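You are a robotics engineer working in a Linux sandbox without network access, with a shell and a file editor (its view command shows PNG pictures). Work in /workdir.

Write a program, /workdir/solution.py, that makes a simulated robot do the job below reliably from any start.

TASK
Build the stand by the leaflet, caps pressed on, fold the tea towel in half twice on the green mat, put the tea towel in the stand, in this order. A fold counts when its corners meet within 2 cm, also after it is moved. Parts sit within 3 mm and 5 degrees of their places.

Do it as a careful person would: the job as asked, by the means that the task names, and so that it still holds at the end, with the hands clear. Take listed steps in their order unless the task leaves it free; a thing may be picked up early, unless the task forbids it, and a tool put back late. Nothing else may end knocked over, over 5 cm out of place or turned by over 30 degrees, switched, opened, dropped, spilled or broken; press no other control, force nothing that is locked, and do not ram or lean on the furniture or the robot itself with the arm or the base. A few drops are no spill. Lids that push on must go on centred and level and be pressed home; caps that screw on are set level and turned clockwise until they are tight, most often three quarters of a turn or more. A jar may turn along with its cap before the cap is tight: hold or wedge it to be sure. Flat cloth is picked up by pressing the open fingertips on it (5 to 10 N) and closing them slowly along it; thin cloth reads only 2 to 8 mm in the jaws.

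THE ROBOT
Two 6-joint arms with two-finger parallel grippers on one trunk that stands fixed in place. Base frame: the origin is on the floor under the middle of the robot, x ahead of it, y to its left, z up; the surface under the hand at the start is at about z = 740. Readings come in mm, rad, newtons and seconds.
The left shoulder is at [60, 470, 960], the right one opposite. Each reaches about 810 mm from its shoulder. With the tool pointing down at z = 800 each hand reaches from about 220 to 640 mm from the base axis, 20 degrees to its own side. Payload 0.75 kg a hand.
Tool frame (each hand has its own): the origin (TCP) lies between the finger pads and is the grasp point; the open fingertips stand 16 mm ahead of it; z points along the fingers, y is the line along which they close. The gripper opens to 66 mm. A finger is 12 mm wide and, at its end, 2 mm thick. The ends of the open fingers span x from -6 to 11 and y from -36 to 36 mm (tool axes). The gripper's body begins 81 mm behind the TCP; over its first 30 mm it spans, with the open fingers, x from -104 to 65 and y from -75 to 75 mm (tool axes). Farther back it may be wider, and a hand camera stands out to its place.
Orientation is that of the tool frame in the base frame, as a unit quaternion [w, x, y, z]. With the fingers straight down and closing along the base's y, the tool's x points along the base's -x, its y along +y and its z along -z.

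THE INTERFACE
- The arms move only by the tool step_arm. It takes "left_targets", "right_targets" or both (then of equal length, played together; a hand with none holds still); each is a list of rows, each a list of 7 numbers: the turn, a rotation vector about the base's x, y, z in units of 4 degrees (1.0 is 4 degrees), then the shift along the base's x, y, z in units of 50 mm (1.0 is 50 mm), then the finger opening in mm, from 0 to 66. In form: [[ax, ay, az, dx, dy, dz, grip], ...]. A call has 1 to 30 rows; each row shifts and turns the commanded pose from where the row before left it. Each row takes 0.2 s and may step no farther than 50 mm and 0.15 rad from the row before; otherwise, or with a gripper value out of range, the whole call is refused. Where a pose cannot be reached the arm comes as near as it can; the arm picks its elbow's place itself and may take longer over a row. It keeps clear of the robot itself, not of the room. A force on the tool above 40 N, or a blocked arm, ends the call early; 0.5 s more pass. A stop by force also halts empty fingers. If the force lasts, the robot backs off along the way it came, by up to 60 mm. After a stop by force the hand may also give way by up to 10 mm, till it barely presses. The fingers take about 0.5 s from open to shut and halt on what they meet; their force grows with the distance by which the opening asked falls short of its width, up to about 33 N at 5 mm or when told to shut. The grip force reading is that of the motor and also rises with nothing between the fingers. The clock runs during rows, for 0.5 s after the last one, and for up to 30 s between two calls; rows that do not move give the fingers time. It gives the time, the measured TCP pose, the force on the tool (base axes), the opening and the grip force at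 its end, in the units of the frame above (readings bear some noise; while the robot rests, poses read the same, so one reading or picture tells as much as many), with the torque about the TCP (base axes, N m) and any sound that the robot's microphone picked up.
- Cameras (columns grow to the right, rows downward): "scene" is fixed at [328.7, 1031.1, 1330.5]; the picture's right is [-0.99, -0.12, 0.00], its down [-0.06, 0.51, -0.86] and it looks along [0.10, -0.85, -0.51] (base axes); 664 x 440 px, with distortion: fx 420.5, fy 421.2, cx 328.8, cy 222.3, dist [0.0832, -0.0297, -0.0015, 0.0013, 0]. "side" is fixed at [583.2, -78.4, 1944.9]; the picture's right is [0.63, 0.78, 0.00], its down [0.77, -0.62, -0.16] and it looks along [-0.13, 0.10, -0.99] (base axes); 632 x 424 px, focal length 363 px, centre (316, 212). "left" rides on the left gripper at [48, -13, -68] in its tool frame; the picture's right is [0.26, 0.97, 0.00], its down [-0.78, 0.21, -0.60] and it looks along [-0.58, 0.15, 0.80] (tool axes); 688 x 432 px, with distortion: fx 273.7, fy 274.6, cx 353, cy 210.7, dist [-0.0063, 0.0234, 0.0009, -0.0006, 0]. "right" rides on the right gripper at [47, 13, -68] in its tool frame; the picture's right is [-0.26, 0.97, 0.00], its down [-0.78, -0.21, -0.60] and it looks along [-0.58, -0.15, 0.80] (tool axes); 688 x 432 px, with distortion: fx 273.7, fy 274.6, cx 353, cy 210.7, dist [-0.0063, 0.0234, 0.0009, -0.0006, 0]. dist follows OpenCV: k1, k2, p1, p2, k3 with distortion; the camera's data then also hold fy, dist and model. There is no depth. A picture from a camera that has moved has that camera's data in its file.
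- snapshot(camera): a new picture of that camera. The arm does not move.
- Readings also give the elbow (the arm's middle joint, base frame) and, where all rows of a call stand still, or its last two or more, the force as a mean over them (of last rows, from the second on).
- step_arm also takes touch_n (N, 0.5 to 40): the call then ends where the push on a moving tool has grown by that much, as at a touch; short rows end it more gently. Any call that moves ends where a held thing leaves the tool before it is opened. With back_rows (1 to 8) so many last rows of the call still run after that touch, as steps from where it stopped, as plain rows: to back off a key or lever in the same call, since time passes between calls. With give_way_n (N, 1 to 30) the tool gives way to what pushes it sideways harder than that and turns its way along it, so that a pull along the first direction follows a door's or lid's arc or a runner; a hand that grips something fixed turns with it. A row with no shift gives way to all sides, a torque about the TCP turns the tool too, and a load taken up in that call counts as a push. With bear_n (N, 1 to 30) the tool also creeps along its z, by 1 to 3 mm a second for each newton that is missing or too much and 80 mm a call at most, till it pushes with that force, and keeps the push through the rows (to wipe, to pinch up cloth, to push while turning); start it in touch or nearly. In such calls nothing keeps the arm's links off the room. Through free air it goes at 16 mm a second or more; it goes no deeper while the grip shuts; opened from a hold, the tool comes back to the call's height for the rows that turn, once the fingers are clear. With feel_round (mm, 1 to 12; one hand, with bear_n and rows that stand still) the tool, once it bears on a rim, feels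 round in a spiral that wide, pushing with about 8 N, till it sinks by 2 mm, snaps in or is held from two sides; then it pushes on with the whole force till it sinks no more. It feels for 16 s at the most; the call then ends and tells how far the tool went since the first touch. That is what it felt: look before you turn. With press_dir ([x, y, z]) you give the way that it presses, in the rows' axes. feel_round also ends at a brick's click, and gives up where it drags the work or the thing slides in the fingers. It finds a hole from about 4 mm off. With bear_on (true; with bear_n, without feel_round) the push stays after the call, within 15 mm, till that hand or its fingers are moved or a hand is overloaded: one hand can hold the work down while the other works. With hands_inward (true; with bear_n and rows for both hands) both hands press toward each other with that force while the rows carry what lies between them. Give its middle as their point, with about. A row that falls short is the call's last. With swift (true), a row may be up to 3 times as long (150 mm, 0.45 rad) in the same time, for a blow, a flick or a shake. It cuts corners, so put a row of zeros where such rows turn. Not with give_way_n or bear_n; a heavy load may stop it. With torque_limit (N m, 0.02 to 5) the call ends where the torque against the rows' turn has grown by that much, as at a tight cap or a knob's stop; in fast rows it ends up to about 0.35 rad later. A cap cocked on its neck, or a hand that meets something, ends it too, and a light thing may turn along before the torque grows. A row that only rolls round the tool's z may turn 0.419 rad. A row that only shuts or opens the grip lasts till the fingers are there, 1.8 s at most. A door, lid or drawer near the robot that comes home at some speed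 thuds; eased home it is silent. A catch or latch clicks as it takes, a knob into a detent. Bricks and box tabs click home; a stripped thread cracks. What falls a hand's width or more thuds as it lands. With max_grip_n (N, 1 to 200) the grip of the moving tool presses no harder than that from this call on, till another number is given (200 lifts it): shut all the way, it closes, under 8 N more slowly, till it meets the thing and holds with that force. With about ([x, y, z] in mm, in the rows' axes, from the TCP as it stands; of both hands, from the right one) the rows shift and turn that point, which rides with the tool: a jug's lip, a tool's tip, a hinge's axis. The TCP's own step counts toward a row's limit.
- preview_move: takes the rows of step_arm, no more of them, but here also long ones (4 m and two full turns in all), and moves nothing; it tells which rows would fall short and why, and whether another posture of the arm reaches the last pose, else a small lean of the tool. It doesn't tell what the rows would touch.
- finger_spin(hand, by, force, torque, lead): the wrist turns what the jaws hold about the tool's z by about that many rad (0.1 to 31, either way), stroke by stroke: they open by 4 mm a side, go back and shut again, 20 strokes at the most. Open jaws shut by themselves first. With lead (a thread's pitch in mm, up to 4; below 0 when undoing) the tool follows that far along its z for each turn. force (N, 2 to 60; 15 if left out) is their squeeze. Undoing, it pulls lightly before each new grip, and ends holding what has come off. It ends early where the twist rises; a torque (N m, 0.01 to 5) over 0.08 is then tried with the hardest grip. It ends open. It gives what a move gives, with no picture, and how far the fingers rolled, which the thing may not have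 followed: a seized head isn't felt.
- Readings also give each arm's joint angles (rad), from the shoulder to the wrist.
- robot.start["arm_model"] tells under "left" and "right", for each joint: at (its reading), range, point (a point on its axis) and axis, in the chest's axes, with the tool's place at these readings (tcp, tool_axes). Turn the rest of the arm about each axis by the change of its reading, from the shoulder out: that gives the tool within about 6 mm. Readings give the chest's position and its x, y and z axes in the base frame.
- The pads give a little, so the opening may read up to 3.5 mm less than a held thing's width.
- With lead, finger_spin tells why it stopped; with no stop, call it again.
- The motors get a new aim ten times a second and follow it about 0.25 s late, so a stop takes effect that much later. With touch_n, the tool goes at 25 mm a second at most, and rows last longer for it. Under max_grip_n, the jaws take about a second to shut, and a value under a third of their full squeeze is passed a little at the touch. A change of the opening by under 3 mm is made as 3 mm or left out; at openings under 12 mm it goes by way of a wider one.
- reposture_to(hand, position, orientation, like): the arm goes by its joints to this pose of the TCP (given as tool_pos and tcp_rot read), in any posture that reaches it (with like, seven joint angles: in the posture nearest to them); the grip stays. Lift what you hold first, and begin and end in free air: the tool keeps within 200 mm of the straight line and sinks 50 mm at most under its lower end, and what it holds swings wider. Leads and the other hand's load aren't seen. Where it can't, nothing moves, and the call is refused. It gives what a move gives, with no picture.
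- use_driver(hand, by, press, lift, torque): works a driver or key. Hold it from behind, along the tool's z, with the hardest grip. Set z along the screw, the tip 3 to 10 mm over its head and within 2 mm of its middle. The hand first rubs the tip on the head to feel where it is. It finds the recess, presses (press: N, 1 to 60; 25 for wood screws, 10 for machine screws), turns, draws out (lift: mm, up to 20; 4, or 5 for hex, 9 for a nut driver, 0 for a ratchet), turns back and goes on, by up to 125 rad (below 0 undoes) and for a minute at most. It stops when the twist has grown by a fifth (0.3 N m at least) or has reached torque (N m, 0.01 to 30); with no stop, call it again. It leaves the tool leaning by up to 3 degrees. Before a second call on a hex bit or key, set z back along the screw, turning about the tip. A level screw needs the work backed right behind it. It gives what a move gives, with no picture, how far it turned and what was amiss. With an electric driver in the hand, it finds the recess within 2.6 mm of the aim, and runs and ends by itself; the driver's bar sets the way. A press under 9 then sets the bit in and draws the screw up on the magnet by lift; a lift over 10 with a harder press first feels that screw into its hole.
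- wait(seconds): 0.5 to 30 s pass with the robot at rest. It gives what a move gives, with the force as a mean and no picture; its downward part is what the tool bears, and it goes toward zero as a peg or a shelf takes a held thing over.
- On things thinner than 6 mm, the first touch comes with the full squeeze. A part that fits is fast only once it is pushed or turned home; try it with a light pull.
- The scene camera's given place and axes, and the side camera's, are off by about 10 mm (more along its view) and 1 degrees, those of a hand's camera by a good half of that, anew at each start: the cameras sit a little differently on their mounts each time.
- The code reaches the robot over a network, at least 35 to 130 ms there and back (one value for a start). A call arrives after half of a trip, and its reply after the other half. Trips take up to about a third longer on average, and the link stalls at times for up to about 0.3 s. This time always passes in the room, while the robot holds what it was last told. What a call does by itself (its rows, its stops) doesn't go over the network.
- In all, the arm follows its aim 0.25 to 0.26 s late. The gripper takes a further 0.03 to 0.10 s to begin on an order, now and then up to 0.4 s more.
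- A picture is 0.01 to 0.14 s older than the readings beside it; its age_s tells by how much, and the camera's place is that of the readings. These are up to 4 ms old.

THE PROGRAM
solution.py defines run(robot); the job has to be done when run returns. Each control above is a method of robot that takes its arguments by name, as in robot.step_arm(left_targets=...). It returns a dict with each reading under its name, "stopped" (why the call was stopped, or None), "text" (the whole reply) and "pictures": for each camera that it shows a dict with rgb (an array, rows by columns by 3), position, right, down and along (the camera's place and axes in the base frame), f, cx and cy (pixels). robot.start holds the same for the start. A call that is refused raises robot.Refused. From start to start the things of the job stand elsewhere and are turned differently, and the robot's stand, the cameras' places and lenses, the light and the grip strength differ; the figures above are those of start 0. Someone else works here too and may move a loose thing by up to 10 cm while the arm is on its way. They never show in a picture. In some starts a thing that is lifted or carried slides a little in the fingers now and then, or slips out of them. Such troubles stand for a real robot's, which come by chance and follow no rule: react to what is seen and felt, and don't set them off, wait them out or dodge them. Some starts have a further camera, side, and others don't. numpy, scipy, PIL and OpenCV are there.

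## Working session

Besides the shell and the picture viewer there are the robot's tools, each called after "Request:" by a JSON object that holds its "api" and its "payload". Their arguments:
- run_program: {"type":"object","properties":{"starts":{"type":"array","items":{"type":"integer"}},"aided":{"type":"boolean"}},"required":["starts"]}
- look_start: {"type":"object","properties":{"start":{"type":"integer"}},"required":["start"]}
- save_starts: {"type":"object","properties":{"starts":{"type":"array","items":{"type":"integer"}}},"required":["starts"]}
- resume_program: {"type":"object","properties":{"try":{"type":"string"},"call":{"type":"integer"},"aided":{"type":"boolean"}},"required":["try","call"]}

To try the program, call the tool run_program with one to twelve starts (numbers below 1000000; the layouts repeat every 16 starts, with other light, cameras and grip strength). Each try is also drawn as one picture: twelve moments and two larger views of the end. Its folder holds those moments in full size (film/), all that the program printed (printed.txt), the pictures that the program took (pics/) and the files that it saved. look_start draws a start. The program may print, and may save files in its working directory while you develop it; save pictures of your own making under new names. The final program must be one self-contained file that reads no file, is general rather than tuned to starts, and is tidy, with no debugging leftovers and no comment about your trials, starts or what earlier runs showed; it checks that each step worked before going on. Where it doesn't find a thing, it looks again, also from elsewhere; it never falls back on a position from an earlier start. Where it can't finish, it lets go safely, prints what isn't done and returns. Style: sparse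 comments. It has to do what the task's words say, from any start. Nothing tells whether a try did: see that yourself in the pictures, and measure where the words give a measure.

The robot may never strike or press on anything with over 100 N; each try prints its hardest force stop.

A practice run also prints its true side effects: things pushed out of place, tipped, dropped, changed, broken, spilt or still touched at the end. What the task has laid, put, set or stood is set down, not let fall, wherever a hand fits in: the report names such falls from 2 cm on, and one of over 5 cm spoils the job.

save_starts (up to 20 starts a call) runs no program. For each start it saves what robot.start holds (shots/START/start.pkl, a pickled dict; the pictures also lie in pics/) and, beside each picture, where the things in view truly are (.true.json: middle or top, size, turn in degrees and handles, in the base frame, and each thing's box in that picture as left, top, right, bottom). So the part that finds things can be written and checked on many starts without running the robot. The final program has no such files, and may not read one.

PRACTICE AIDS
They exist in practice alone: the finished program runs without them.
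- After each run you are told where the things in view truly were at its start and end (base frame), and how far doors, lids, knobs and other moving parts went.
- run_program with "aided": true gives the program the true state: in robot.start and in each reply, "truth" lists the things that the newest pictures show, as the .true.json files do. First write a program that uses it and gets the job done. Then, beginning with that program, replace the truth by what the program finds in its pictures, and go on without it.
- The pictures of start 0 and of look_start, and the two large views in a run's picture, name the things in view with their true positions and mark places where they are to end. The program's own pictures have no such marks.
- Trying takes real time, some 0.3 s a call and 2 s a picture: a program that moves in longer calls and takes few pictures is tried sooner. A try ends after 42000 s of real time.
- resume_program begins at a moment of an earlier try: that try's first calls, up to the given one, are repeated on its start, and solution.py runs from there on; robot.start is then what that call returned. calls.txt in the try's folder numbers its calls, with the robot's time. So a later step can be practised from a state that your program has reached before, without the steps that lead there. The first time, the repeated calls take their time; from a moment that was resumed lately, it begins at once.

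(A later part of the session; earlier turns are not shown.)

View /workdir/view/a.png

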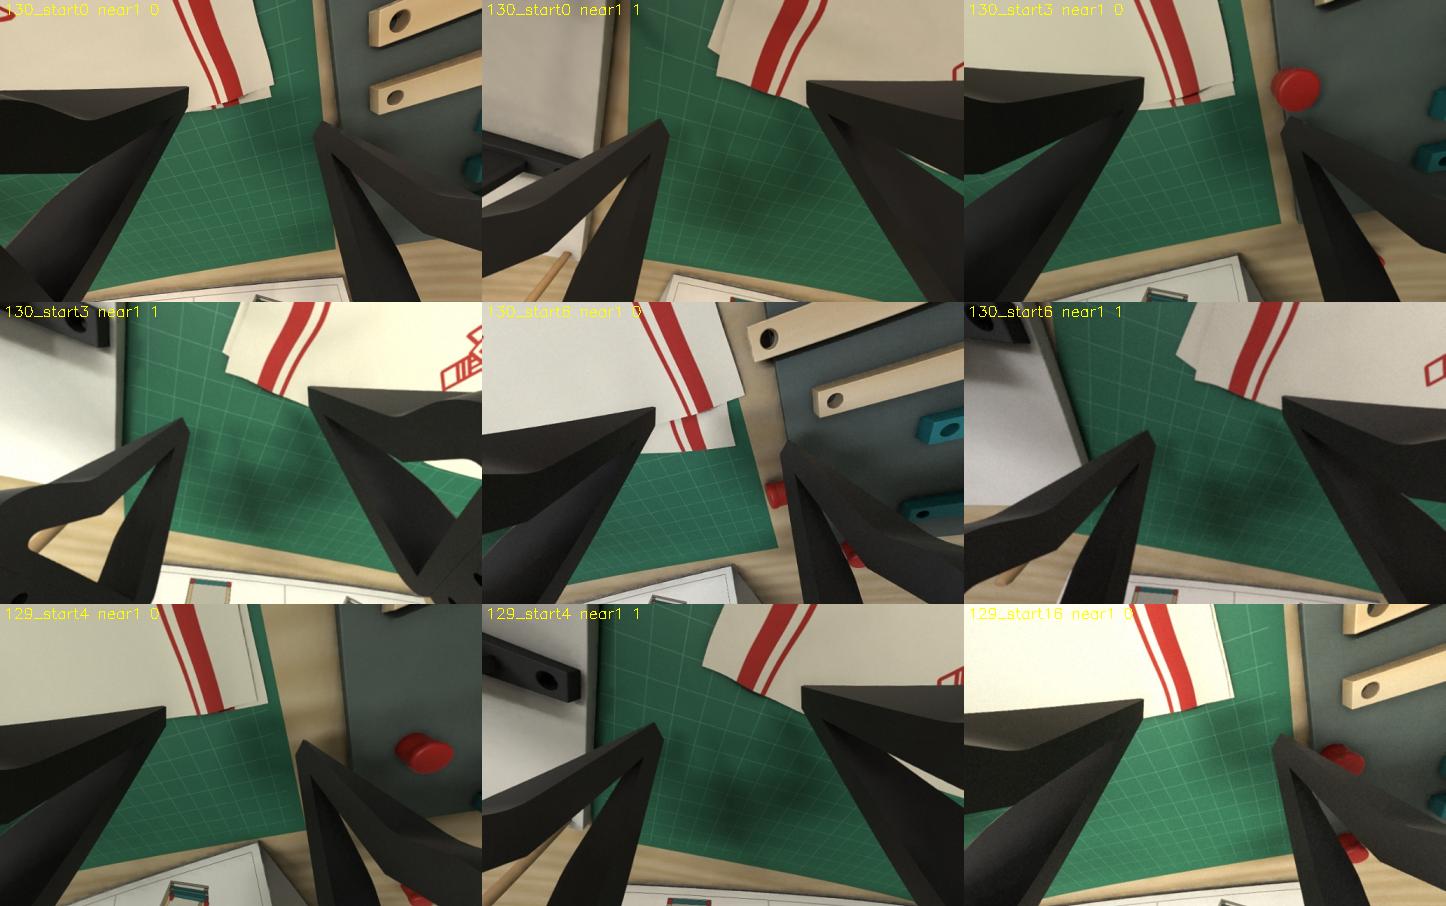

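```bash
cd /workdir
grep CHECKPOINT runs/130_start29/log.txt; grep -E "SCOOP|STROKE|OPEN|END|FAR|PEEK" runs/130_start31/log.txt | tail -22 | cut -c1-200; grep -E "SCOOP|STROKE|OPEN|END|FAR|PINCH|released|span" runs/130_start6/log.txt | head -12 | cut -c1-200;  grep -E "SCOOP|STROKE|OPEN|END|FAR|PINCH|released|span" runs/130_start3/log.txt | head -16 | cut -c1-200; sed -n '/^class ClothView/,$p' src/e_find.py
```

```text
CHECKPOINT calibrating the hands 40 t 65.9
CHECKPOINT s 45 t 76.7
CHECKPOINT making room 87 t 144.9
CHECKPOINT the first fold 174 t 280.0
CHECKPOINT the second fold 216 t 334.1
CHECKPOINT smoothing the hem 243 t 374.6
CHECKPOINT matching the corners 258 t 401.4
PEEK 212 low [[440,136,741],[395,58,745],[416,54,757],[431,138,742]] gaps [-9,2,1] [21,-4,12] second [45,78,-4] [15,84,-15] worst 90
PEEK 217 opened [[440,136,741],[405,57,747],[436,80,760],[431,138,742]] gaps [-9,2,1] [31,23,13] second [35,79,-6] [-5,58,-18] worst 87
PEEK 220 left [[440,136,741],[407,59,748],[436,83,763],[431,138,742]] gaps [-9,2,1] [29,24,15] second [33,77,-7] [-5,55,-21] worst 84
STROKE [ 1.31 -0.4   0.77] [-1.23 -4.19 -4.21]
PEEK 229 combed [[440,154,741],[415,144,763],[433,165,743],[430,156,742]] gaps [-10,2,1] [18,21,-20] second [25,10,-22] [-3,-9,-1] worst 35
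STROKE [ 0.18 -0.7  -1.7 ] [-1.23 -4.29 -4.21]
PEEK 233 combed [[430,174,741],[406,166,761],[422,184,744],[420,175,743]] gaps [-10,1,2] [16,18,-17] second [24,8,-20] [-2,-9,-1] worst 32
STROKE [ 0.35  1.76 -1.31] [-1.25 -4.29 -4.21]
PEEK 239 combed [[448,178,741],[434,185,758],[451,193,741],[438,181,743]] gaps [-10,3,2] [17,8,-17] second [14,-7,-17] [-13,-12,2] worst 25
PEEK 246 done [[448,178,741],[434,185,758],[451,193,741],[438,181,743]] gaps [-10,3,2] [17,8,-17] second [14,-7,-17] [-13,-12,2] worst 25
OPEN 4 [449.34 166.11] 0.18 short -2.5
PEEK 250 jog4 [[448,178,741],[434,185,758],[451,193,741],[438,181,743]] gaps [-10,3,2] [17,8,-17] second [14,-7,-17] [-13,-12,2] worst 25
PEEK 251 trouble [[448,178,741],[434,185,758],[451,193,741],[438,181,743]] gaps [-10,3,2] [17,8,-17] second [14,-7,-17] [-13,-12,2] worst 25
OPEN 4 [448.3  150.98] 0.18 short -17.5
PEEK 257 jog4 [[448,178,741],[434,185,758],[451,193,741],[438,181,743]] gaps [-10,3,2] [17,8,-17] second [14,-7,-17] [-13,-12,2] worst 25
PEEK 258 trouble [[448,178,741],[434,185,758],[451,193,741],[438,181,743]] gaps [-10,3,2] [17,8,-17] second [14,-7,-17] [-13,-12,2] worst 25
OPEN 4 [449.34 166.11] 0.18 short -2.5
PEEK 263 jog4 [[448,178,741],[434,185,758],[451,193,741],[438,181,743]] gaps [-10,3,2] [17,8,-17] second [14,-7,-17] [-13,-12,2] worst 25
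PEEK 264 trouble [[448,178,741],[434,185,758],[451,193,741],[438,181,743]] gaps [-10,3,2] [17,8,-17] second [14,-7,-17] [-13,-12,2] worst 25
OPEN 4 [449.27 152.71] 0.19 short -16.5
PEEK 269 jog4 [[448,178,741],[434,185,758],[451,193,741],[438,181,743]] gaps [-10,3,2] [17,8,-17] second [14,-7,-17] [-13,-12,2] worst 25
PEEK 270 trouble [[448,178,741],[434,185,758],[451,193,741],[438,181,743]] gaps [-10,3,2] [17,8,-17] second [14,-7,-17] [-13,-12,2] worst 25
PINCH left 0.0 2.6 [-6.2  5.7  9.1] [5.97 6.42 5.3 ]
PINCH right 12.5 2.2 [-5.8 -7.5  7.1] [ 5.81 -4.72  6.39]
span 301.52 2.6 2.2
FAR edge [ 437.7   241.19  409.27 -153.32] [0.95 0.73] lower [-1.3  -2.81  1.27 -0.32] top [ 11.7   34.19  -5.73 -48.32]
FAR edge [ 441.37  241.94  410.1  -140.01] [0.96 0.24] lower [-0.63 -3.06  3.1  11.99] top [  0.37  34.94   3.1  -30.01]
FAR edge [ 407.16  261.51  404.57 -155.84] [0.94 0.92] lower [-35.84  16.51  -2.43  -3.84] top [-36.84  55.51  -9.43 -45.84]
released [405.01  75.84] -0.36 [ -1.56 -13.44   2.49] [-4.15 10.24  3.37]
END right [ 395.16 -141.97  741.  ] [ 266.51 -122.65  741.  ] 130.09 -98.54 0.73
SCOOP 6.0 [ 3.7  -3.3  -5.    6.8  -1.31  0.82  2.36]
END left [297.05 151.76 741.  ] [449.89 132.72 741.  ] 154.02 82.9 0.8
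OPEN 2 [448.34 132.41] 0.91 short -0.5
END left [297.68 152.97 741.  ] [449.45 133.5  741.  ] 153.02 82.69 0.8
PINCH left 0.0 2.8 [-4.2  6.4  9.8] [7.44 7.36 6.36]
PINCH right 10.0 2.8 [-5.1 -7.8  9.9] [ 9.86 -6.68  8.36]
span 299.32 2.7 2.7
FAR edge [ 431.96  241.9   414.63 -160.98] [0.94 0.95] lower [-3.04  4.9   0.63  0.02] top [  2.96  51.9   -2.37 -37.98]
FAR edge [ 436.3   242.94  413.23 -158.75] [0.97 0.94] lower [-3.7   4.94  0.23  0.25] top [ -3.7   45.94  -0.77 -40.75]
released [425.09  65.11] -3.29 [ -3.15 -15.33   3.64] [-2.99 13.67  5.77]
END right [ 412.19 -142.7   741.  ] [ 275.41 -127.92  741.  ] 137.58 -96.17 0.77
SCOOP 6.0 [11.9  -1.8  -5.9   3.    1.16 -3.27 -1.01]
SCOOP 9.0 [ 9.   -2.   -4.6   2.1  -0.79 -2.73 -2.26]
SCOOP 11.0 [11.1  -2.5  -3.7   2.4  -0.22 -2.63 -2.99]
END left [288.23 125.02 741.  ] [429.05 175.52 741.  ] 149.6 -250.27 0.16
END left [294.87 173.82 741.  ] [429.41 175.95 741.  ] 134.56 -269.09 0.69
OPEN 2 [428.86 176.4 ] 0.85 short 26.5
OPEN 2 [430.36 187.09] 0.86 short 17.5
OPEN 2 [431.59 193.65] 0.84 short 15.5
OPEN 2 [434.18 202.12] 0.82 short 16.5
class ClothView:
    """Tells cloth from what it lies on in some pictures. Poses of cloth are level."""

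    def __init__(self, shots, mat):
        self.shots, self.mat = shots, mat

    def merits(self, chart):
        colours = chart.colours(self.shots, CLOTH)
        cloth = np.isin(colours, (PALE, RED)) | on_mat(chart, self.mat, 6) & np.isin(colours, (WOOD, DARK))
        return np.select([cloth, colours == UNSEEN], [1, 0], -1).astype(np.float32)

    def whole(self, half):
        """The rectangle of cloth with these half sizes, x pointing away from the robot, and how well it fits."""
        chart = Chart((150, -480), (780, 460), 3.0)
        pose, share = best_rectangle(chart, self.merits(chart), *half, 24, 2.0)
        return raised(pose, CLOTH), share

    def corner(self, guess, side, legs, reach, turns=12):
        """The corner near guess, where the edge that x points out of meets the one on the given side, and how clear it is.

        legs are the lengths of the two edges to go by.
        """
        size = max(legs) + 1.5 * reach + 10
        chart, peaks = Chart(guess[:2, 3] - size, guess[:2, 3] + size, 1.0), []
        merits = self.merits(chart)
        x, y = np.meshgrid(*[np.arange(-leg - reach - 6, reach + 7) for leg in legs[::-1]], indexing='ij')
        spots, near = np.stack([x + 0.5, side * (y + 0.5), 0 * x], -1), np.maximum(np.abs(x), np.abs(y)) <= reach
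        for turn in rad(np.arange(-turns, turns + 1, 1.5)):
            pose = guess @ frame(axes=rz(turn))
            seen = lookup(merits, chart.cells(apply(pose, spots - [0.5, side * 0.5, 0])), cv2.INTER_NEAREST)
            shares = []
            for axis, leg in enumerate(legs):
                steps = np.mean([(np.roll(seen, k, axis) > 0) & (np.roll(seen, -1 - k, axis) < 0) for k in range(5)], axis=0)
                total = np.cumsum(steps, 1 - axis)
                shares.append((total - np.roll(total, leg, 1 - axis)) / leg)
            merit = np.sqrt(np.maximum(shares[0] * shares[1], 0)) * near
            peaks.append((merit.max(), pose @ frame(spots.reshape(-1, 3)[merit.argmax()])))
        share, pose = max(peaks, key=lambda peak: peak[0])
        return pose, share

    def covered(self, corner, side):
        """For what length each edge of a corner, first the one that x points out of, borders on neither mat nor table."""
        chart, along = Chart(corner[:2, 3] - 100, corner[:2, 3] + 100, 1.0), np.arange(-80.0, 12)
        edges = [[[12, side * y, 0] for y in along], [[x, side * 12, 0] for x in along]]
        colours = lookup(chart.colours(self.shots, CLOTH), chart.cells(apply(corner, edges)), cv2.INTER_NEAREST)
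        return np.isin(colours, (DARK, PALE)).sum(1)

    def shortfall(self, corner):
        """Where along the y of a corner the pile ends, and how far its top layer, told by the red band, stops short of that."""
        along, found = np.arange(-95.0, 30), []
        for inset in (14, 24, 34):
            spots = apply(corner, np.stack(np.broadcast_arrays(np.arange(-3.0, 4)[:, None] - inset, along, 3.0), -1))
            colours = self.shots[0].colour_at(spots)
            cloth = np.flatnonzero(np.isin(colours, (PALE, RED, WOOD)).mean(0) > 0.5)
            band = np.flatnonzero(np.convolve((colours == RED).mean(0), np.ones(8), 'valid') > 6.8)
            if len(cloth) and len(band):
                end = along[cloth[np.argmax(np.r_[np.diff(cloth), 99] > 8)]]
                found.append((end, end - along[band[0]] - BAND))
        return max(found, key=lambda pair: pair[1]) if found else (0, np.inf)
```

```bash
cd /workdir && cat > dev/e60.py <<'E'
def last_state(run, tag):
    for l in open(f'/workdir/runs/{run:03d}_start{start_number()}/log.txt'):
        if l.startswith('CHECKPOINT ' + tag): return int(l.split(' t ')[0].split()[-1])
def run(robot):
    try:
        self = restored(Job, robot, 130, last_state(130, 'smoothing'))
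        for arm in self.arms: self.aim_at(arm, arm.aim)
        arm = self.left
        c = peek(self, 'before')
        def show(tag):
            watch(self, self.left, c[0] + [-10, -10, 5], -np.pi / 2 + 0.2, 150, 62); peek(self, tag); self.watcher = None
        show('a')
        for k, off in enumerate(([-8, -4], [-8, -20], [-8, -36], [-30, -10])):
            spot = at_height(c[1] + [*off, 0], CLOTH + 6)
            pose = over(arm, spot, 0)
            arm.grip = 4
            self.hold_down(arm, pose, 12)
            peek(self, 'pressed')
            self.note(robot.wait(seconds=8))
            self.move(arm, raised(arm.pose, 15), leaned(arm, raised(pose, 70)), speed=40)
            show(f'p{k}')
    except Exception:
        say(traceback.format_exc())
E
python3 dev/build.py dev/devtools.py dev/e60.py
```

```text
(no output)
```

Request:
{"api": "resume_program", "payload": {"try": "130_start29", "call": 243, "aided": true}}

```text
start 29: the program ran to its end; ended at 481 s after 48 calls; force stops 0; side effects: none; picture: runs/131_start29/film.png
truly, at the start (base frame, mm): stand middle [410.0, -343.0, 779.0], turned -89.0 degrees; long slat middle [281.0, 477.0, 754.0], turned -93.0 degrees; long slat middle [324.0, 475.0, 754.0], turned -93.0 degrees; long slat middle [367.0, 472.0, 754.0], turned -93.0 degrees; long slat middle [409.0, 470.0, 754.0], turned -93.0 degrees; short slat middle [746.0, 437.0, 745.0], turned 68.0 degrees; short slat middle [497.0, 506.0, 754.0], turned -93.0 degrees; short slat middle [539.0, 504.0, 754.0], turned -93.0 degrees; short slat middle [582.0, 502.0, 754.0], turned -93.0 degrees; price board middle [410.0, -343.0, 778.0], turned -89.0 degrees; dowel cap middle [452.0, 323.0, 758.0], turned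 -36.0 degrees; dowel cap middle [568.0, 324.0, 758.0], turned 119.0 degrees; tea towel middle [412.0, -16.0, 741.0], its own corners [[233.0, 162.0, 741.0], [308.0, -231.0, 742.0], [582.0, -190.0, 741.0], [507.0, 205.0, 741.0]], 100% lying open; green mat top [435.0, 30.0, 740.0], turned -90.0 degrees; stand top [410.0, -343.0, 752.0], turned -89.0 degrees
truly, at the end (base frame, mm): stand middle [410.0, -343.0, 779.0], turned -89.0 degrees; long slat middle [281.0, 477.0, 754.0], turned -93.0 degrees; long slat middle [324.0, 475.0, 754.0], turned -93.0 degrees; long slat middle [367.0, 472.0, 754.0], turned -93.0 degrees; long slat middle [409.0, 470.0, 754.0], turned -93.0 degrees; short slat middle [746.0, 437.0, 745.0], turned 68.0 degrees; short slat middle [497.0, 506.0, 754.0], turned -93.0 degrees; short slat middle [539.0, 504.0, 754.0], turned -93.0 degrees; short slat middle [582.0, 502.0, 754.0], turned -93.0 degrees; price board middle [410.0, -343.0, 778.0], turned -89.0 degrees; dowel cap middle [452.0, 323.0, 758.0], turned -36.0 degrees; dowel cap middle [568.0, 324.0, 758.0], turned 119.0 degrees; tea towel middle [355.0, 44.0, 745.0], its own corners [[421.0, 136.0, 741.0], [415.0, 131.0, 761.0], [422.0, 146.0, 746.0], [413.0, 137.0, 743.0]], 28% lying open; green mat top [435.0, 30.0, 740.0], turned -90.0 degrees; stand top [410.0, -343.0, 752.0], turned -89.0 degrees; slat board middle [431.0, 469.0, 744.0], turned -93.0 degrees
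```

```bash
cd /workdir/dev && ./lg.sh "PEEK" 131; B="(130,0,560,200)" S=1.1 COLS=3 python3 t77.py "131_start29*":a,p0,p1,p2,p3
```

```text
== 131_start29
PEEK 246 before [[422,134,741],[415,127,764],[423,144,746],[414,135,742]] gaps [-8,1,1] [8,17,-18] second [7,7,-23] [-9,-9,-4] worst 26
PEEK 249 a [[422,134,741],[415,127,764],[423,144,746],[414,135,742]] gaps [-8,1,1] [8,17,-18] second [7,7,-23] [-9,-9,-4] worst 26
PEEK 253 pressed [[423,134,741],[420,133,747],[423,143,747],[414,135,742]] gaps [-9,1,1] [3,10,0] second [3,1,-6] [-9,-8,-5] worst 13
PEEK 259 p0 [[422,135,741],[416,130,761],[422,144,745],[413,136,743]] gaps [-9,1,2] [6,14,-16] second [6,5,-20] [-9,-8,-2] worst 22
PEEK 263 pressed [[422,135,741],[415,131,759],[422,145,749],[413,136,743]] gaps [-9,1,2] [7,14,-10] second [7,4,-18] [-9,-9,-6] worst 20
PEEK 270 p1 [[421,136,741],[415,131,761],[422,146,746],[413,137,742]] gaps [-8,1,1] [7,15,-15] second [6,5,-20] [-9,-9,-4] worst 22
PEEK 274 pressed [[421,136,741],[415,130,761],[422,146,747],[413,137,743]] gaps [-8,1,2] [7,16,-14] second [6,6,-20] [-9,-9,-4] worst 22
PEEK 280 p2 [[421,136,741],[415,131,761],[422,146,746],[413,137,742]] gaps [-8,1,1] [7,15,-15] second [6,5,-20] [-9,-9,-4] worst 22
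PEEK 284 pressed [[421,136,741],[413,131,761],[421,145,749],[413,137,743]] gaps [-8,1,2] [8,14,-12] second [8,5,-20] [-8,-8,-6] worst 22
PEEK 291 p3 [[421,136,741],[415,131,761],[422,146,746],[413,137,743]] gaps [-8,1,2] [7,15,-15] second [6,5,-20] [-9,-9,-3] worst 22
```

View /workdir/view/a.png

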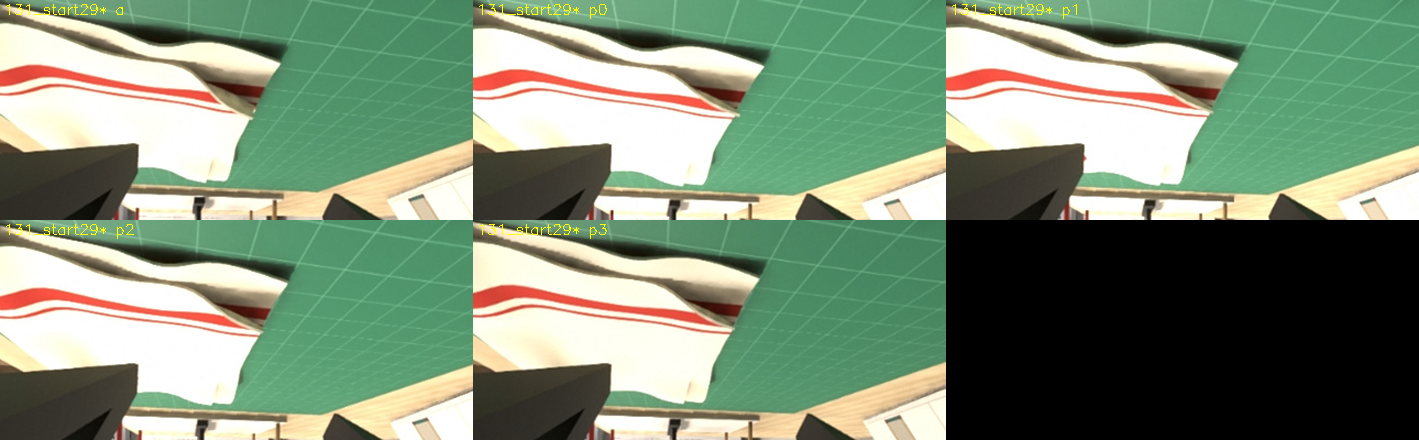

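```bash
cd /workdir && cat > dev/e60.py <<'E'
def last_state(run, tag):
    for l in open(f'/workdir/runs/{run:03d}_start{start_number()}/log.txt'):
        if l.startswith('CHECKPOINT ' + tag): return int(l.split(' t ')[0].split()[-1])
def rub(self, arm, pin, out, widths, force=8, tilt=0.0, lift=True):
    """One finger pins at pin, the other is at the given widths along out."""
    heading, push = handy(arm, pin, bearing(out) - np.pi / 2), {arm: -force * UP}
    def at(w): return frame(pin, spin(np.cross(UP, out) * rad(tilt))) @ tip_pose(w / 2 * out, heading)
    self.travel(arm, raised(at(widths[0]), 50), raised(at(widths[0]), 25), opening=widths[0])
    self.settle(arm, within=1.5)
    self.move(arm, at(widths[0]), speed=30)
    self.move_together({arm: [at(widths[0])] * 3}, speed=0, push=push)
    for a, b in zip(widths, widths[1:]):
        self.move_together({arm: [at(w) for w in np.linspace(a, b, int(abs(a - b) / 3) + 2)[1:]]}, speed=0, grips={arm: b}, push=push)
        self.jaws(arm, b, 2)
        say('RUB', b, arm.opening, tips(arm) - apply(arm.goal, TIP * UP)); self.shoot(arm, 'rub'); peek(self, 'rub')
    self.move(arm, raised(arm.pose, 15), raised(arm.goal, 70), speed=40)
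def run(robot):
    try:
        self = restored(Job, robot, 130, last_state(130, 'smoothing'))
        for arm in self.arms: self.aim_at(arm, arm.aim)
        arm = self.left
        c = peek(self, 'before')
        def show(tag):
            watch(self, self.left, c[0] + [-45, -10, 5], -np.pi / 2 + 0.2, 190, 62); peek(self, tag); self.watcher = None
        top = at_height(c[0], CLOTH + 5)
        X, Y = np.eye(3)[:2]
        show('a')
        rub(self, arm, top + [-55, -60, 0], Y, [4, 66], 8); show('p0')
        rub(self, arm, top + [-66, -22, 0], X, [4, 66], 8); show('p1')
        rub(self, arm, top + [-55, -54, 0], Y, [50, 0, 60], 8); show('p2')
        rub(self, arm, top + [-22, -54, 0], Y, [50, 0, 60], 8); show('p3')
    except Exception:
        say(traceback.format_exc())
E
python3 dev/build.py dev/devtools.py dev/e60.py
```

```text
(no output)
```

Request:
{"api": "resume_program", "payload": {"try": "130_start29", "call": 243, "aided": true}}

```text
start 29: the program ran to its end; ended at 552 s after 89 calls; force stops 0; side effects: none; picture: runs/132_start29/film.png
truly, at the start (base frame, mm): stand middle [410.0, -343.0, 779.0], turned -89.0 degrees; long slat middle [281.0, 477.0, 754.0], turned -93.0 degrees; long slat middle [324.0, 475.0, 754.0], turned -93.0 degrees; long slat middle [367.0, 472.0, 754.0], turned -93.0 degrees; long slat middle [409.0, 470.0, 754.0], turned -93.0 degrees; short slat middle [746.0, 437.0, 745.0], turned 68.0 degrees; short slat middle [497.0, 506.0, 754.0], turned -93.0 degrees; short slat middle [539.0, 504.0, 754.0], turned -93.0 degrees; short slat middle [582.0, 502.0, 754.0], turned -93.0 degrees; price board middle [410.0, -343.0, 778.0], turned -89.0 degrees; dowel cap middle [452.0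, 323.0, 758.0], turned -36.0 degrees; dowel cap middle [568.0, 324.0, 758.0], turned 119.0 degrees; tea towel middle [412.0, -16.0, 741.0], its own corners [[233.0, 162.0, 741.0], [308.0, -231.0, 742.0], [582.0, -190.0, 741.0], [507.0, 205.0, 741.0]], 100% lying open; green mat top [435.0, 30.0, 740.0], turned -90.0 degrees; stand top [410.0, -343.0, 752.0], turned -89.0 degrees
truly, at the end (base frame, mm): stand middle [410.0, -343.0, 779.0], turned -89.0 degrees; long slat middle [281.0, 477.0, 754.0], turned -93.0 degrees; long slat middle [324.0, 475.0, 754.0], turned -93.0 degrees; long slat middle [367.0, 472.0, 754.0], turned -93.0 degrees; long slat middle [409.0, 470.0, 754.0], turned -93.0 degrees; short slat middle [746.0, 437.0, 745.0], turned 68.0 degrees; short slat middle [497.0, 506.0, 754.0], turned -93.0 degrees; short slat middle [539.0, 504.0, 754.0], turned -93.0 degrees; short slat middle [582.0, 502.0, 754.0], turned -93.0 degrees; price board middle [410.0, -343.0, 778.0], turned -89.0 degrees; dowel cap middle [452.0, 323.0, 758.0], turned -36.0 degrees; dowel cap middle [568.0, 324.0, 758.0], turned 119.0 degrees; tea towel middle [391.0, 90.0, 746.0], its own corners [[467.0, 177.0, 741.0], [451.0, 154.0, 768.0], [480.0, 157.0, 748.0], [461.0, 180.0, 742.0]], 27% lying open; green mat top [435.0, 30.0, 740.0], turned -90.0 degrees; stand top [410.0, -343.0, 752.0], turned -89.0 degrees; slat board middle [431.0, 469.0, 744.0], turned -93.0 degrees
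```

```bash
cd /workdir/dev && ./lg.sh "PEEK|RUB" 132 | cut -c1-90; B="(100,0,600,220)" S=0.95 COLS=3 python3 t77.py "132_start29*":a,p0,p1,p2,p3
```

```text
== 132_start29
PEEK 246 before [[422,134,741],[415,127,764],[423,144,746],[414,135,742]] gaps [-8,1,1] [8
PEEK 250 a [[422,134,741],[415,127,764],[423,144,746],[414,135,742]] gaps [-8,1,1] [8,17,-
RUB 66 64.5 [-6.21 -8.55 -2.3 ]
PEEK 261 rub [[419,174,741],[411,167,764],[419,184,747],[410,175,742]] gaps [-9,1,1] [8,17
PEEK 268 p0 [[419,175,741],[411,169,764],[419,185,746],[410,176,742]] gaps [-9,1,1] [8,16,
RUB 66 65.0 [-14.06  -2.19  -2.12]
PEEK 279 rub [[465,165,741],[460,158,764],[467,175,745],[457,167,743]] gaps [-8,2,2] [7,17
PEEK 286 p1 [[468,164,741],[462,157,764],[470,174,746],[460,166,743]] gaps [-8,2,2] [8,17,
RUB 0 2.0 [-1.8   9.26 -2.61]
PEEK 299 rub [[467,164,741],[442,154,765],[467,175,742],[459,166,743]] gaps [-8,2,2] [25,2
RUB 60 59.5 [-4.98 -6.71 -1.9 ]
PEEK 303 rub [[468,169,741],[451,162,764],[470,180,748],[460,172,744]] gaps [-8,3,3] [19,1
PEEK 310 p2 [[467,170,741],[452,163,764],[470,180,748],[460,172,743]] gaps [-7,2,2] [18,17
RUB 0 3.0 [-1.57  9.29 -2.59]
PEEK 321 rub [[467,169,741],[440,129,771],[478,133,750],[460,171,742]] gaps [-7,2,1] [38,4
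RUB 60 58.5 [-4.33 -8.01 -2.19]
PEEK 325 rub [[467,177,741],[451,153,769],[480,157,748],[461,179,742]] gaps [-6,2,1] [29,4
PEEK 332 p3 [[467,177,741],[451,154,768],[480,157,748],[461,180,742]] gaps [-6,3,1] [29,3,
```

View /workdir/view/a.png

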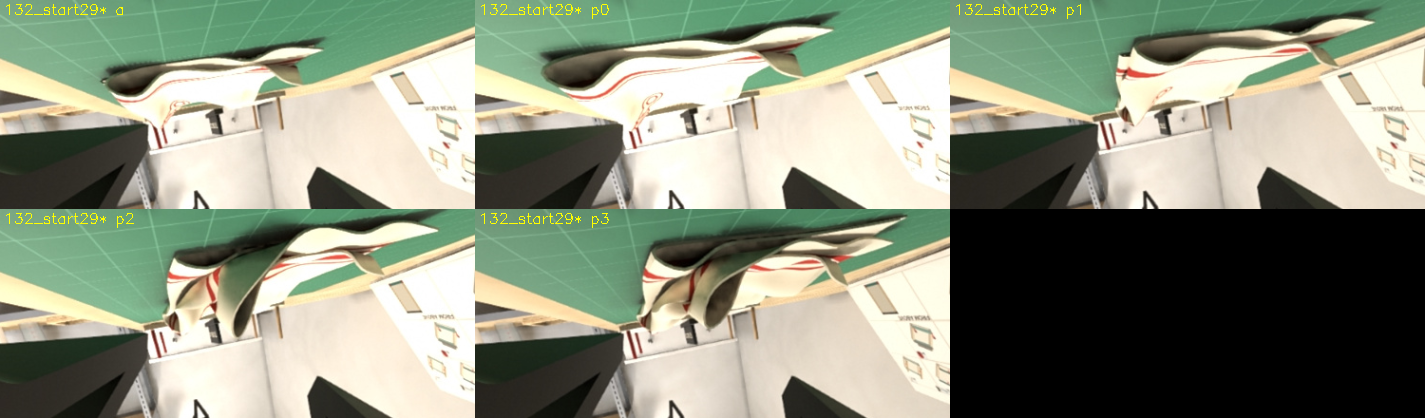

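```bash
cd /workdir
cd dev; python3 t60.py laid1,done 105 111 112 116 119 122 127 128 | grep done | sed 's/_start/_/; s/laid1 //; s/done //; s/  */ /g'
```

```text
105_105 op 3.0 | L [-5 4] R [12 9] | x -1 4 -1 y -5 7 -6 z 2 3 8 w 15
105_109 op 3.6 | L [-12 -5] R [2 3] | x -12 -2 -10 y -3 9 7 z 2 4 7 w 16
105_114 op 3.1 | L [-5 -2] R [6 5] | x -4 5 6 y -3 -2 -7 z 2 3 10 w 14
105_121 op 16.3 | L [-5 5] R [15 13] | x -5 1 -12 y 3 5 2 z 1 4 5 w 13
105_125 op 4.1 | L [-10 -3] R [3 4] | x -11 -4 -7 y -3 7 -10 z 2 9 12 w 18
105_130 op 10.9 | L [-5 -1] R [8 8] | L [ 15 -31] R [ 22 213]
105_137 op 10.2 | L [-5 -3] R [2 2] | x 6 -9 80 y -27 -9 -151 z 2 6 0 w 171
105_141 op 4.4 | L [-11 -3] R [4 5] | x -12 -7 -4 y -3 -1 -10 z 2 3 13 w 17
111_3 op 4.6 | L [-8 -4] R [3 3] | x -10 -11 -17 y -2 -9 -51 z 3 33 14 w 56
111_4 op 3.2 | L [-5 -5] R [6 0] | x -4 2 -1 y -9 -7 -26 z 3 8 11 w 28
111_5 op 3.1 | L [ 4 -8] R [ 1 -3] | x 2 1 -1 y -8 3 -12 z 2 4 9 w 16
111_6 op 10.7 | L [-7 -7] R [4 1] | x 14 -2 7 y -38 -12 -112 z 1 6 13 w 113
111_7 op 10.2 | L [ 4 -6] R [6 3] | x 18 0 13 y -34 -12 -111 z 0 7 4 w 112
111_8 op 3.5 | L [-8 -3] R [2 6] | x -9 9 3 y -2 -2 0 z 2 3 4 w 18
111_11 op 3.4 | L [-1 0] R [11 17] | x -1 -1 -4 y -2 9 -8 z 2 4 15 w 20
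111_15 op 3.2 | L [-6 -4] R [10 7] | x -6 0 -5 y -5 2 -17 z 2 6 10 w 20
112_3 op 3.4 | L [-3 -5] R [2 2] | x 2 1 5 y -13 -2 -19 z 2 3 10 w 22
112_4 op 2.7 | L [ -1 -10] R [ 0 -4] | x 0 6 18 y -12 8 -20 z 2 3 10 w 31
112_5 op 3.1 | L [ 3 -7] R [ 3 -2] | x 3 13 13 y -13 -10 -33 z 2 3 10 w 37
112_6 op 2.6 | L [-5 -5] R [-1 0] | x -4 5 11 y -10 5 -14 z 2 2 9 w 21
112_7 op 1.7 | L [ 7 -5] R [7 4] | x 16 4 -19 y -32 -8 -150 z 2 7 16 w 152
112_9 op 3.9 | L [ 1 -3] R [6 6] | x -1 2 -2 y -5 1 -2 z 2 5 7 w 8
112_13 op 3.2 | L [-4 -7] R [-2 -2] | x -3 6 10 y -10 -1 -25 z 2 3 11 w 29
112_15 op 2.8 | L [-4 -3] R [5 4] | x -1 2 -4 y -13 7 -12 z 2 2 6 w 20
116_4 op 2.9 | L [ 2 -8] R [ 3 -2] | x 2 11 8 y -13 -2 -19 z 2 2 6 w 21
116_5 op 9.6 | L [ 6 -8] R [ 3 -1] | L [ 18 -38] R [ 25 202]
116_6 op 3.0 | L [ 1 -11] R [-2 -3] | x 0 11 10 y -16 0 -26 z 2 3 11 w 30
116_7 op 3.1 | L [ 4 -8] R [-2 -2] | x 5 5 7 y -15 3 -16 z 2 1 8 w 20
116_13 op 3.8 | L [-2 -8] R [ 4 -1] | L [ 15 -38] R [ 18 208]
116_20 op 3.0 | L [-3 -9] R [-1 -3] | x 1 2 -1 y -18 3 -16 z 1 2 8 w 21
116_22 op 3.2 | L [-26 -1] R [-6 1] | x -24 -19 2 y -6 11 -20 z 2 10 7 w 38
116_23 op 3.2 | L [ 4 -9] R [ 3 -2] | x 5 3 4 y -16 0 -19 z 2 3 7 w 21
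116_29 op 3.0 | L [ 0 -11] R [-4 -4] | x 1 -5 -1 y -19 9 -9 z 1 10 10 w 30
116_36 op 3.2 | L [-5 -9] R [-4 -2] | x -3 1 6 y -13 2 -19 z 2 4 7 w 22
116_39 op 2.7 | L [ 1 -8] R [ 0 -1] | x 1 4 6 y -11 3 -15 z 2 5 8 w 18
119_16 op 3.2 | L [-4 -8] R [-3 -2] | x -2 -3 2 y -12 -2 -20 z 2 4 7 w 21
119_20 op 3.7 | L [-9 -6] R [3 1] | x -10 -4 -14 y -5 -3 -7 z 2 7 8 w 18
119_23 op 3.2 | L [-2 -6] R [1 0] | x 0 -2 2 y -9 -5 -21 z 2 5 9 w 23
119_24 op 3.4 | L [-6 -5] R [-1 2] | x -6 0 2 y -7 -3 -17 z 2 4 10 w 20
119_25 op 2.9 | L [-3 -5] R [3 2] | x -3 -4 -7 y -6 2 -15 z 2 6 15 w 22
119_26 op 3.1 | L [-6 -4] R [1 2] | x -4 -7 -1 y -9 -5 -22 z 2 5 7 w 23
119_29 op 4.8 | L [-6 -4] R [2 3] | x -7 -4 1 y -4 6 -6 z 2 3 4 w 13
119_31 op 3.5 | L [-6 -4] R [3 3] | x -5 -1 -4 y -7 -6 -18 z 2 3 9 w 21
122_144 op 2.9 | L [-3 -4] R [2 2] | x -2 -1 -8 y -3 8 -8 z 2 5 10 w 18
122_150 op 3.0 | L [-7 -3] R [3 2] | x -6 -2 -12 y -3 14 -22 z 2 6 20 w 40
122_158 op 3.1 | L [7 0] R [-2 1] | x 3 28 29 y -5 -6 -14 z 2 3 2 w 32
127_161 op 2.9 | L [ 0 -5] R [-5 -1] | x -2 -7 3 y -8 0 -20 z 2 10 9 w 22
127_162 op 4.1 | L [-6 5] R [ 5 12] | x -6 0 -1 y 0 -5 -7 z 2 6 8 w 11
127_163 op 4.4 | L [2 2] R [0 9] | x 0 5 18 y 2 -4 -15 z 2 5 6 w 25
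127_164 op 3.2 | L [-10 -4] R [0 0] | x -13 -3 -11 y -2 12 5 z 2 3 10 w 17
127_166 op 3.1 | L [-7 -6] R [-1 -1] | x -4 -1 4 y -7 17 -4 z 2 6 10 w 25
127_168 op 3.5 | L [-9 -3] R [-1 2] | x -9 -4 -1 y -3 -1 -11 z 2 4 9 w 14
127_169 op 3.0 | L [-6 -4] R [1 1] | x -5 -4 -1 y -5 8 -7 z 2 1 7 w 16
127_172 op 4.2 | L [-6 1] R [14 9] | x -6 -2 -8 y 0 17 -5 z 2 7 15 w 24
127_173 op 3.9 | L [ 6 -2] R [-1 5] | x 4 6 9 y -9 -6 -15 z 2 4 4 w 18
128_0 op 2.9 | L [-7 -5] R [-2 -2] | x -4 -2 -2 y -8 10 -12 z 2 6 12 w 23
128_4 op 3.5 | L [-9 -7] R [ 0 -1] | x -7 -5 -5 y -10 14 -8 z 2 8 15 w 25
128_9 op 3.0 | L [-4 -4] R [4 2] | x -3 -7 -5 y -8 8 -9 z 2 15 12 w 21
128_13 op 4.6 | L [-5 -6] R [6 1] | x -6 -6 -7 y -6 10 9 z 2 2 9 w 17
128_20 op 3.0 | L [-8 -6] R [0 0] | x -9 0 6 y -7 12 -10 z 2 14 9 w 24
128_25 op 3.4 | L [-5 -6] R [ 1 -1] | x -4 -6 -11 y -9 -4 -19 z 2 6 10 w 24
128_29 op 8.8 | L [10 -2] R [1 3] | x 10 24 21 y -3 0 -11 z 0 1 14 w 28
```

```bash
cd /workdir/dev && sed -n '/^class Shot/,/^def calibration_poses/p' ../src/c_shot.py; sed -n '/^class Chart/,/^def best_rectangle/p' ../src/e_find.py ../src/d_fit.py ../src/c_shot.py | head -50
```

```text
class Shot:
    """A picture of a hand camera, with the camera's calibrated pose."""

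    def __init__(self, picture, arm):
        self.arm, self.opening = arm, arm.opening
        self.rgb = np.ascontiguousarray(picture['rgb'])
        self.lens = np.array([[picture['f'], 0, picture['cx']], [0, picture.get('fy', picture['f']), picture['cy']], [0, 0, 1]])
        self.dist = np.array(picture.get('dist', np.zeros(5)), float)
        self.read = arm.ik(camera_pose(picture) @ inverse(arm.mount))
        self.locate()
        self.smooth = cv2.GaussianBlur(self.rgb.astype(np.float32), (0, 0), 0.6)
        self.clear = self.beside_fingers()

    def locate(self):
        self.camera = self.arm.true_camera(self.read)
        self.tool = self.arm.fk(self.read + self.arm.offsets(self.read))

    def beside_fingers(self):
        mask = np.ones(self.rgb.shape[:2], np.uint8)
        for hull, side in itertools.product(FINGER, (-1, 1)):
            local = apply(inverse(self.camera) @ self.tool, (hull + [0, self.opening / 2, 0]) * [1, side, 1])
            pixels = local[:, :2] / np.maximum(local[:, 2:], 2) * np.diag(self.lens)[:2] + self.lens[:2, 2]
            cv2.fillConvexPoly(mask, cv2.convexHull(pixels.round().astype(np.int32)), 0)
        return cv2.erode(mask, np.ones((5, 5)), borderValue=0)

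    def cover(self, solids, pose):
        """The pixels that convex solids, each given by points on it, cover at pose."""
        mask = np.zeros_like(self.clear)
        for points in solids:
            points = apply(pose, points)
            ahead = points[(points - self.camera[:3, 3]) @ self.camera[:3, 2] > 10]
            if len(ahead):
                cv2.fillConvexPoly(mask, cv2.convexHull((8 * self.project(ahead)).round().astype(np.int32)), 1, shift=3)
        return mask

    def without(self, solids, pose):
        """The same picture with the pixels of those solids left out."""
        other = copy.copy(self)
        other.clear = self.clear & (1 - cv2.dilate(self.cover(solids, pose), np.ones((15, 15))))
        other.__dict__.pop('colours', None)
        return other

    def tinted(self):
        """Red, green and blue without the colour cast; red that is burnt out is guessed from the other two."""
        red, green, blue = np.moveaxis(self.smooth * self.arm.tint + 1, -1, 0)
        return np.where(self.smooth[..., 0] > 243, np.maximum(red, green * np.sqrt(green / blue)), red), green, blue

    def colours(self):
        """The colour class of each pixel."""
        red, green, blue = self.tinted()
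        bright = green > 0.5 * np.percentile(green[self.clear > 0], 95)
        warm, glare = np.log(red / blue), self.smooth[..., :2].min(2) > 235
        classes = np.select(
            [(red > 1.7 * green) & (red > 45), (red < 0.68 * green) & (blue > 0.87 * green) & (green > 30),
             (red < 0.72 * green) & (green > 30), (warm > 0.24) & (red > green) & (red > 60), bright & (red > 0.92 * green) | glare],
            [RED, TEAL, GREEN, WOOD, PALE], DARK)
        return classes.astype(np.uint8) * self.clear

    def colour_at(self, points):
        return lookup(self.colours, self.project(points), cv2.INTER_NEAREST)

    def project(self, points):
        """Pixels of points in the base frame; far outside the picture for points beside or behind it."""
        local = (np.asarray(points, float) - self.camera[:3, 3]) @ self.camera[:3, :3]
        depth = np.maximum(local[..., 2], 1e-3)
        x, y = np.clip(local[..., 0] / depth, -3, 3), np.clip(local[..., 1] / depth, -3, 3)
        k1, k2, p1, p2, k3 = self.dist
        r2 = np.minimum(x * x + y * y, 3.0)
        radial = 1 + r2 * (k1 + r2 * (k2 + r2 * k3))
        u = x * radial + 2 * p1 * x * y + p2 * (r2 + 2 * x * x)
        v = y * radial + p1 * (r2 + 2 * y * y) + 2 * p2 * x * y
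        pixels = np.stack([u * self.lens[0, 0] + self.lens[0, 2], v * self.lens[1, 1] + self.lens[1, 2]], -1)
        return np.where(local[..., 2:] > 1, pixels, -1e4)

    def rays(self, pixels):
        flat = cv2.undistortPoints(np.asarray(pixels, float).reshape(-1, 1, 2), self.lens, self.dist)[:, 0]
        return np.c_[flat, np.ones(len(flat))] @ self.camera[:3, :3].T

    def on_plane(self, pixels, z):
        rays = self.rays(pixels)
        return self.camera[:3, 3] + rays * ((z - self.camera[2, 3]) / np.minimum(rays[:, 2:], -1e-3))


def lookup(image, pixels, smooth=cv2.INTER_LINEAR):
    """Values of an image at pixels of any shape; zero outside it."""
    grid = np.asarray(pixels, np.float32)
    flat = grid if grid.ndim == 3 else grid.reshape(-1, 1, 2)
    return cv2.remap(image, flat, None, smooth).reshape(grid.shape[:-1] + image.shape[2:])


class Chart:
    """A level grid of points, for seeing pictures as from straight above."""

    def __init__(self, low, high, cell):
        self.low, self.cell = np.array(low[:2], float), cell
        self.x, self.y = np.meshgrid(np.arange(low[0], high[0], cell), np.arange(low[1], high[1], cell))

    def pixels(self, shot, z):
        return shot.project(np.stack([self.x, self.y, np.full_like(self.x, z)], -1))

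    def colours(self, shots, z):
        """Colour classes at height z, each from the picture that sees the spot best."""
        classes, best = np.zeros(self.x.shape, np.uint8), np.full(self.x.shape, np.inf)
        for shot in shots:
            x, y, height = shot.camera[:3, 3] - z * UP
            seen = lookup(shot.colours, self.pixels(shot, z), cv2.INTER_NEAREST)
            cost = np.where(seen > 0, ((self.x - x) ** 2 + (self.y - y) ** 2 + height ** 2) / height, np.inf)
            classes, best = np.where(cost < best, seen, classes), np.minimum(cost, best)
        return classes

    def place(self, cells):
        return self.low + self.cell * np.asarray(cells, float)

    def cells(self, points):
        return (np.asarray(points, float)[..., :2] - self.low) / self.cell


# ---------------------------------------------------------------- self-calibration

CLOTH = TABLE + 1.0
ERROR_SPREAD = np.array([2, 1, 1, 4, 3, 3, 5, 5, 5, 0.5, 0.5, 0.5, 0.03, 0.05, 0.3, 0.3])


def calibration_poses(arm, centre):
class Chart:
    """A level grid of points, for seeing pictures as from straight above."""

    def __init__(self, low, high, cell):
        self.low, self.cell = np.array(low[:2], float), cell
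        self.x, self.y = np.meshgrid(np.arange(low[0], high[0], cell), np.arange(low[1], high[1], cell))

    def pixels(self, shot, z):
        return shot.project(np.stack([self.x, self.y, np.full_like(self.x, z)], -1))

    def colours(self, shots, z):
        """Colour classes at height z, each from the picture that sees the spot best."""
        classes, best = np.zeros(self.x.shape, np.uint8), np.full(self.x.shape, np.inf)
        for shot in shots:
            x, y, height = shot.camera[:3, 3] - z * UP
            seen = lookup(shot.colours, self.pixels(shot, z), cv2.INTER_NEAREST)
            cost = np.where(seen > 0, ((self.x - x) ** 2 + (self.y - y) ** 2 + height ** 2) / height, np.inf)
            classes, best = np.where(cost < best, seen, classes), np.minimum(cost, best)
        return classes

    def place(self, cells):
        return self.low + self.cell * np.asarray(cells, float)

    def cells(self, points):
        return (np.asarray(points, float)[..., :2] - self.low) / self.cell


# ---------------------------------------------------------------- self-calibration

CLOTH = TABLE + 1.0
ERROR_SPREAD = np.array([2, 1, 1, 4, 3, 3, 5, 5, 5, 0.5, 0.5, 0.5, 0.03, 0.05, 0.3, 0.3])


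def calibration_poses(arm, centre):
    """Views of centre that differ in every joint."""
    poses = []
    for heading, pitch, roll, distance, slant in (
            (0, 0, 0, 250, 18), (-55, 10, 20, 230, 25), (-100, -5, 0, 250, 10), (-20, 30, -25, 190, 10),
            (0, -18, 10, 170, 35), (55, 10, -15, 220, 20), (100, 0, 22, 240, 20), (20, 30, 25, 290, 10),
            (0, 15, 0, 330, 40)):
        axes = tool_pose(centre, arm.natural_heading(centre) + arm.side * rad(heading), rad(pitch), arm.side * rad(roll))
        sight = axes[:3, :3] @ ry(-rad(slant)) @ UP
        pose = shifted(axes, -distance * sight - axes[:3, :3] @ arm.mount[:3, 3])
        pose[2, 3] = max(pose[2, 3], TABLE + 115)
        for _ in range(40):
            if arm.margin(pose) > 0.15:
                poses.append(pose)
                break
            pose = shifted(pose, -10 * toward(arm.natural_heading(pose[:3, 3])))
    return poses
```

```bash
cd /workdir/dev && cat >> lib.py <<'E'
def ortho(s,c,half,cell=0.33,z=741.,gain=True):
    """top view: x up, y left"""
    hx,hy=(half,half) if np.isscalar(half) else half
    x,y=np.meshgrid(np.arange(c[0]+hx,c[0]-hx,-cell),np.arange(c[1]+hy,c[1]-hy,-cell),indexing='ij')
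    return lookup(s.rgb,s.project(np.stack([x,y,0*x+z],-1)),cv2.INTER_CUBIC)
def towel_of(s):
    for t in s.truth or []:
        if t['name']=='tea towel': return np.array(t['own_corners'])
E
cat > t78.py <<'E'
from lib import *
ims=[];lab=[]
for r in ('130_start0','130_start4','129_start4','129_start7','130_start25'):
    for s in shots(r,'end',False)[:2]:
        c=towel_of(s); k=1 if s.arm.name=='right' else 0
        im=ortho(s,c[k]+[-70,(40 if k else -40),0],(100,65),0.45)
        g=im.astype(float); m=np.percentile(g[...,1],85)
        ims.append(np.clip((g/m-0.45)*400,0,255).astype(np.uint8)); lab.append(r+s.arm.name)
grid(ims,cols=5,labels=lab)
E
python3 t78.py
```

```text
(no output)
```

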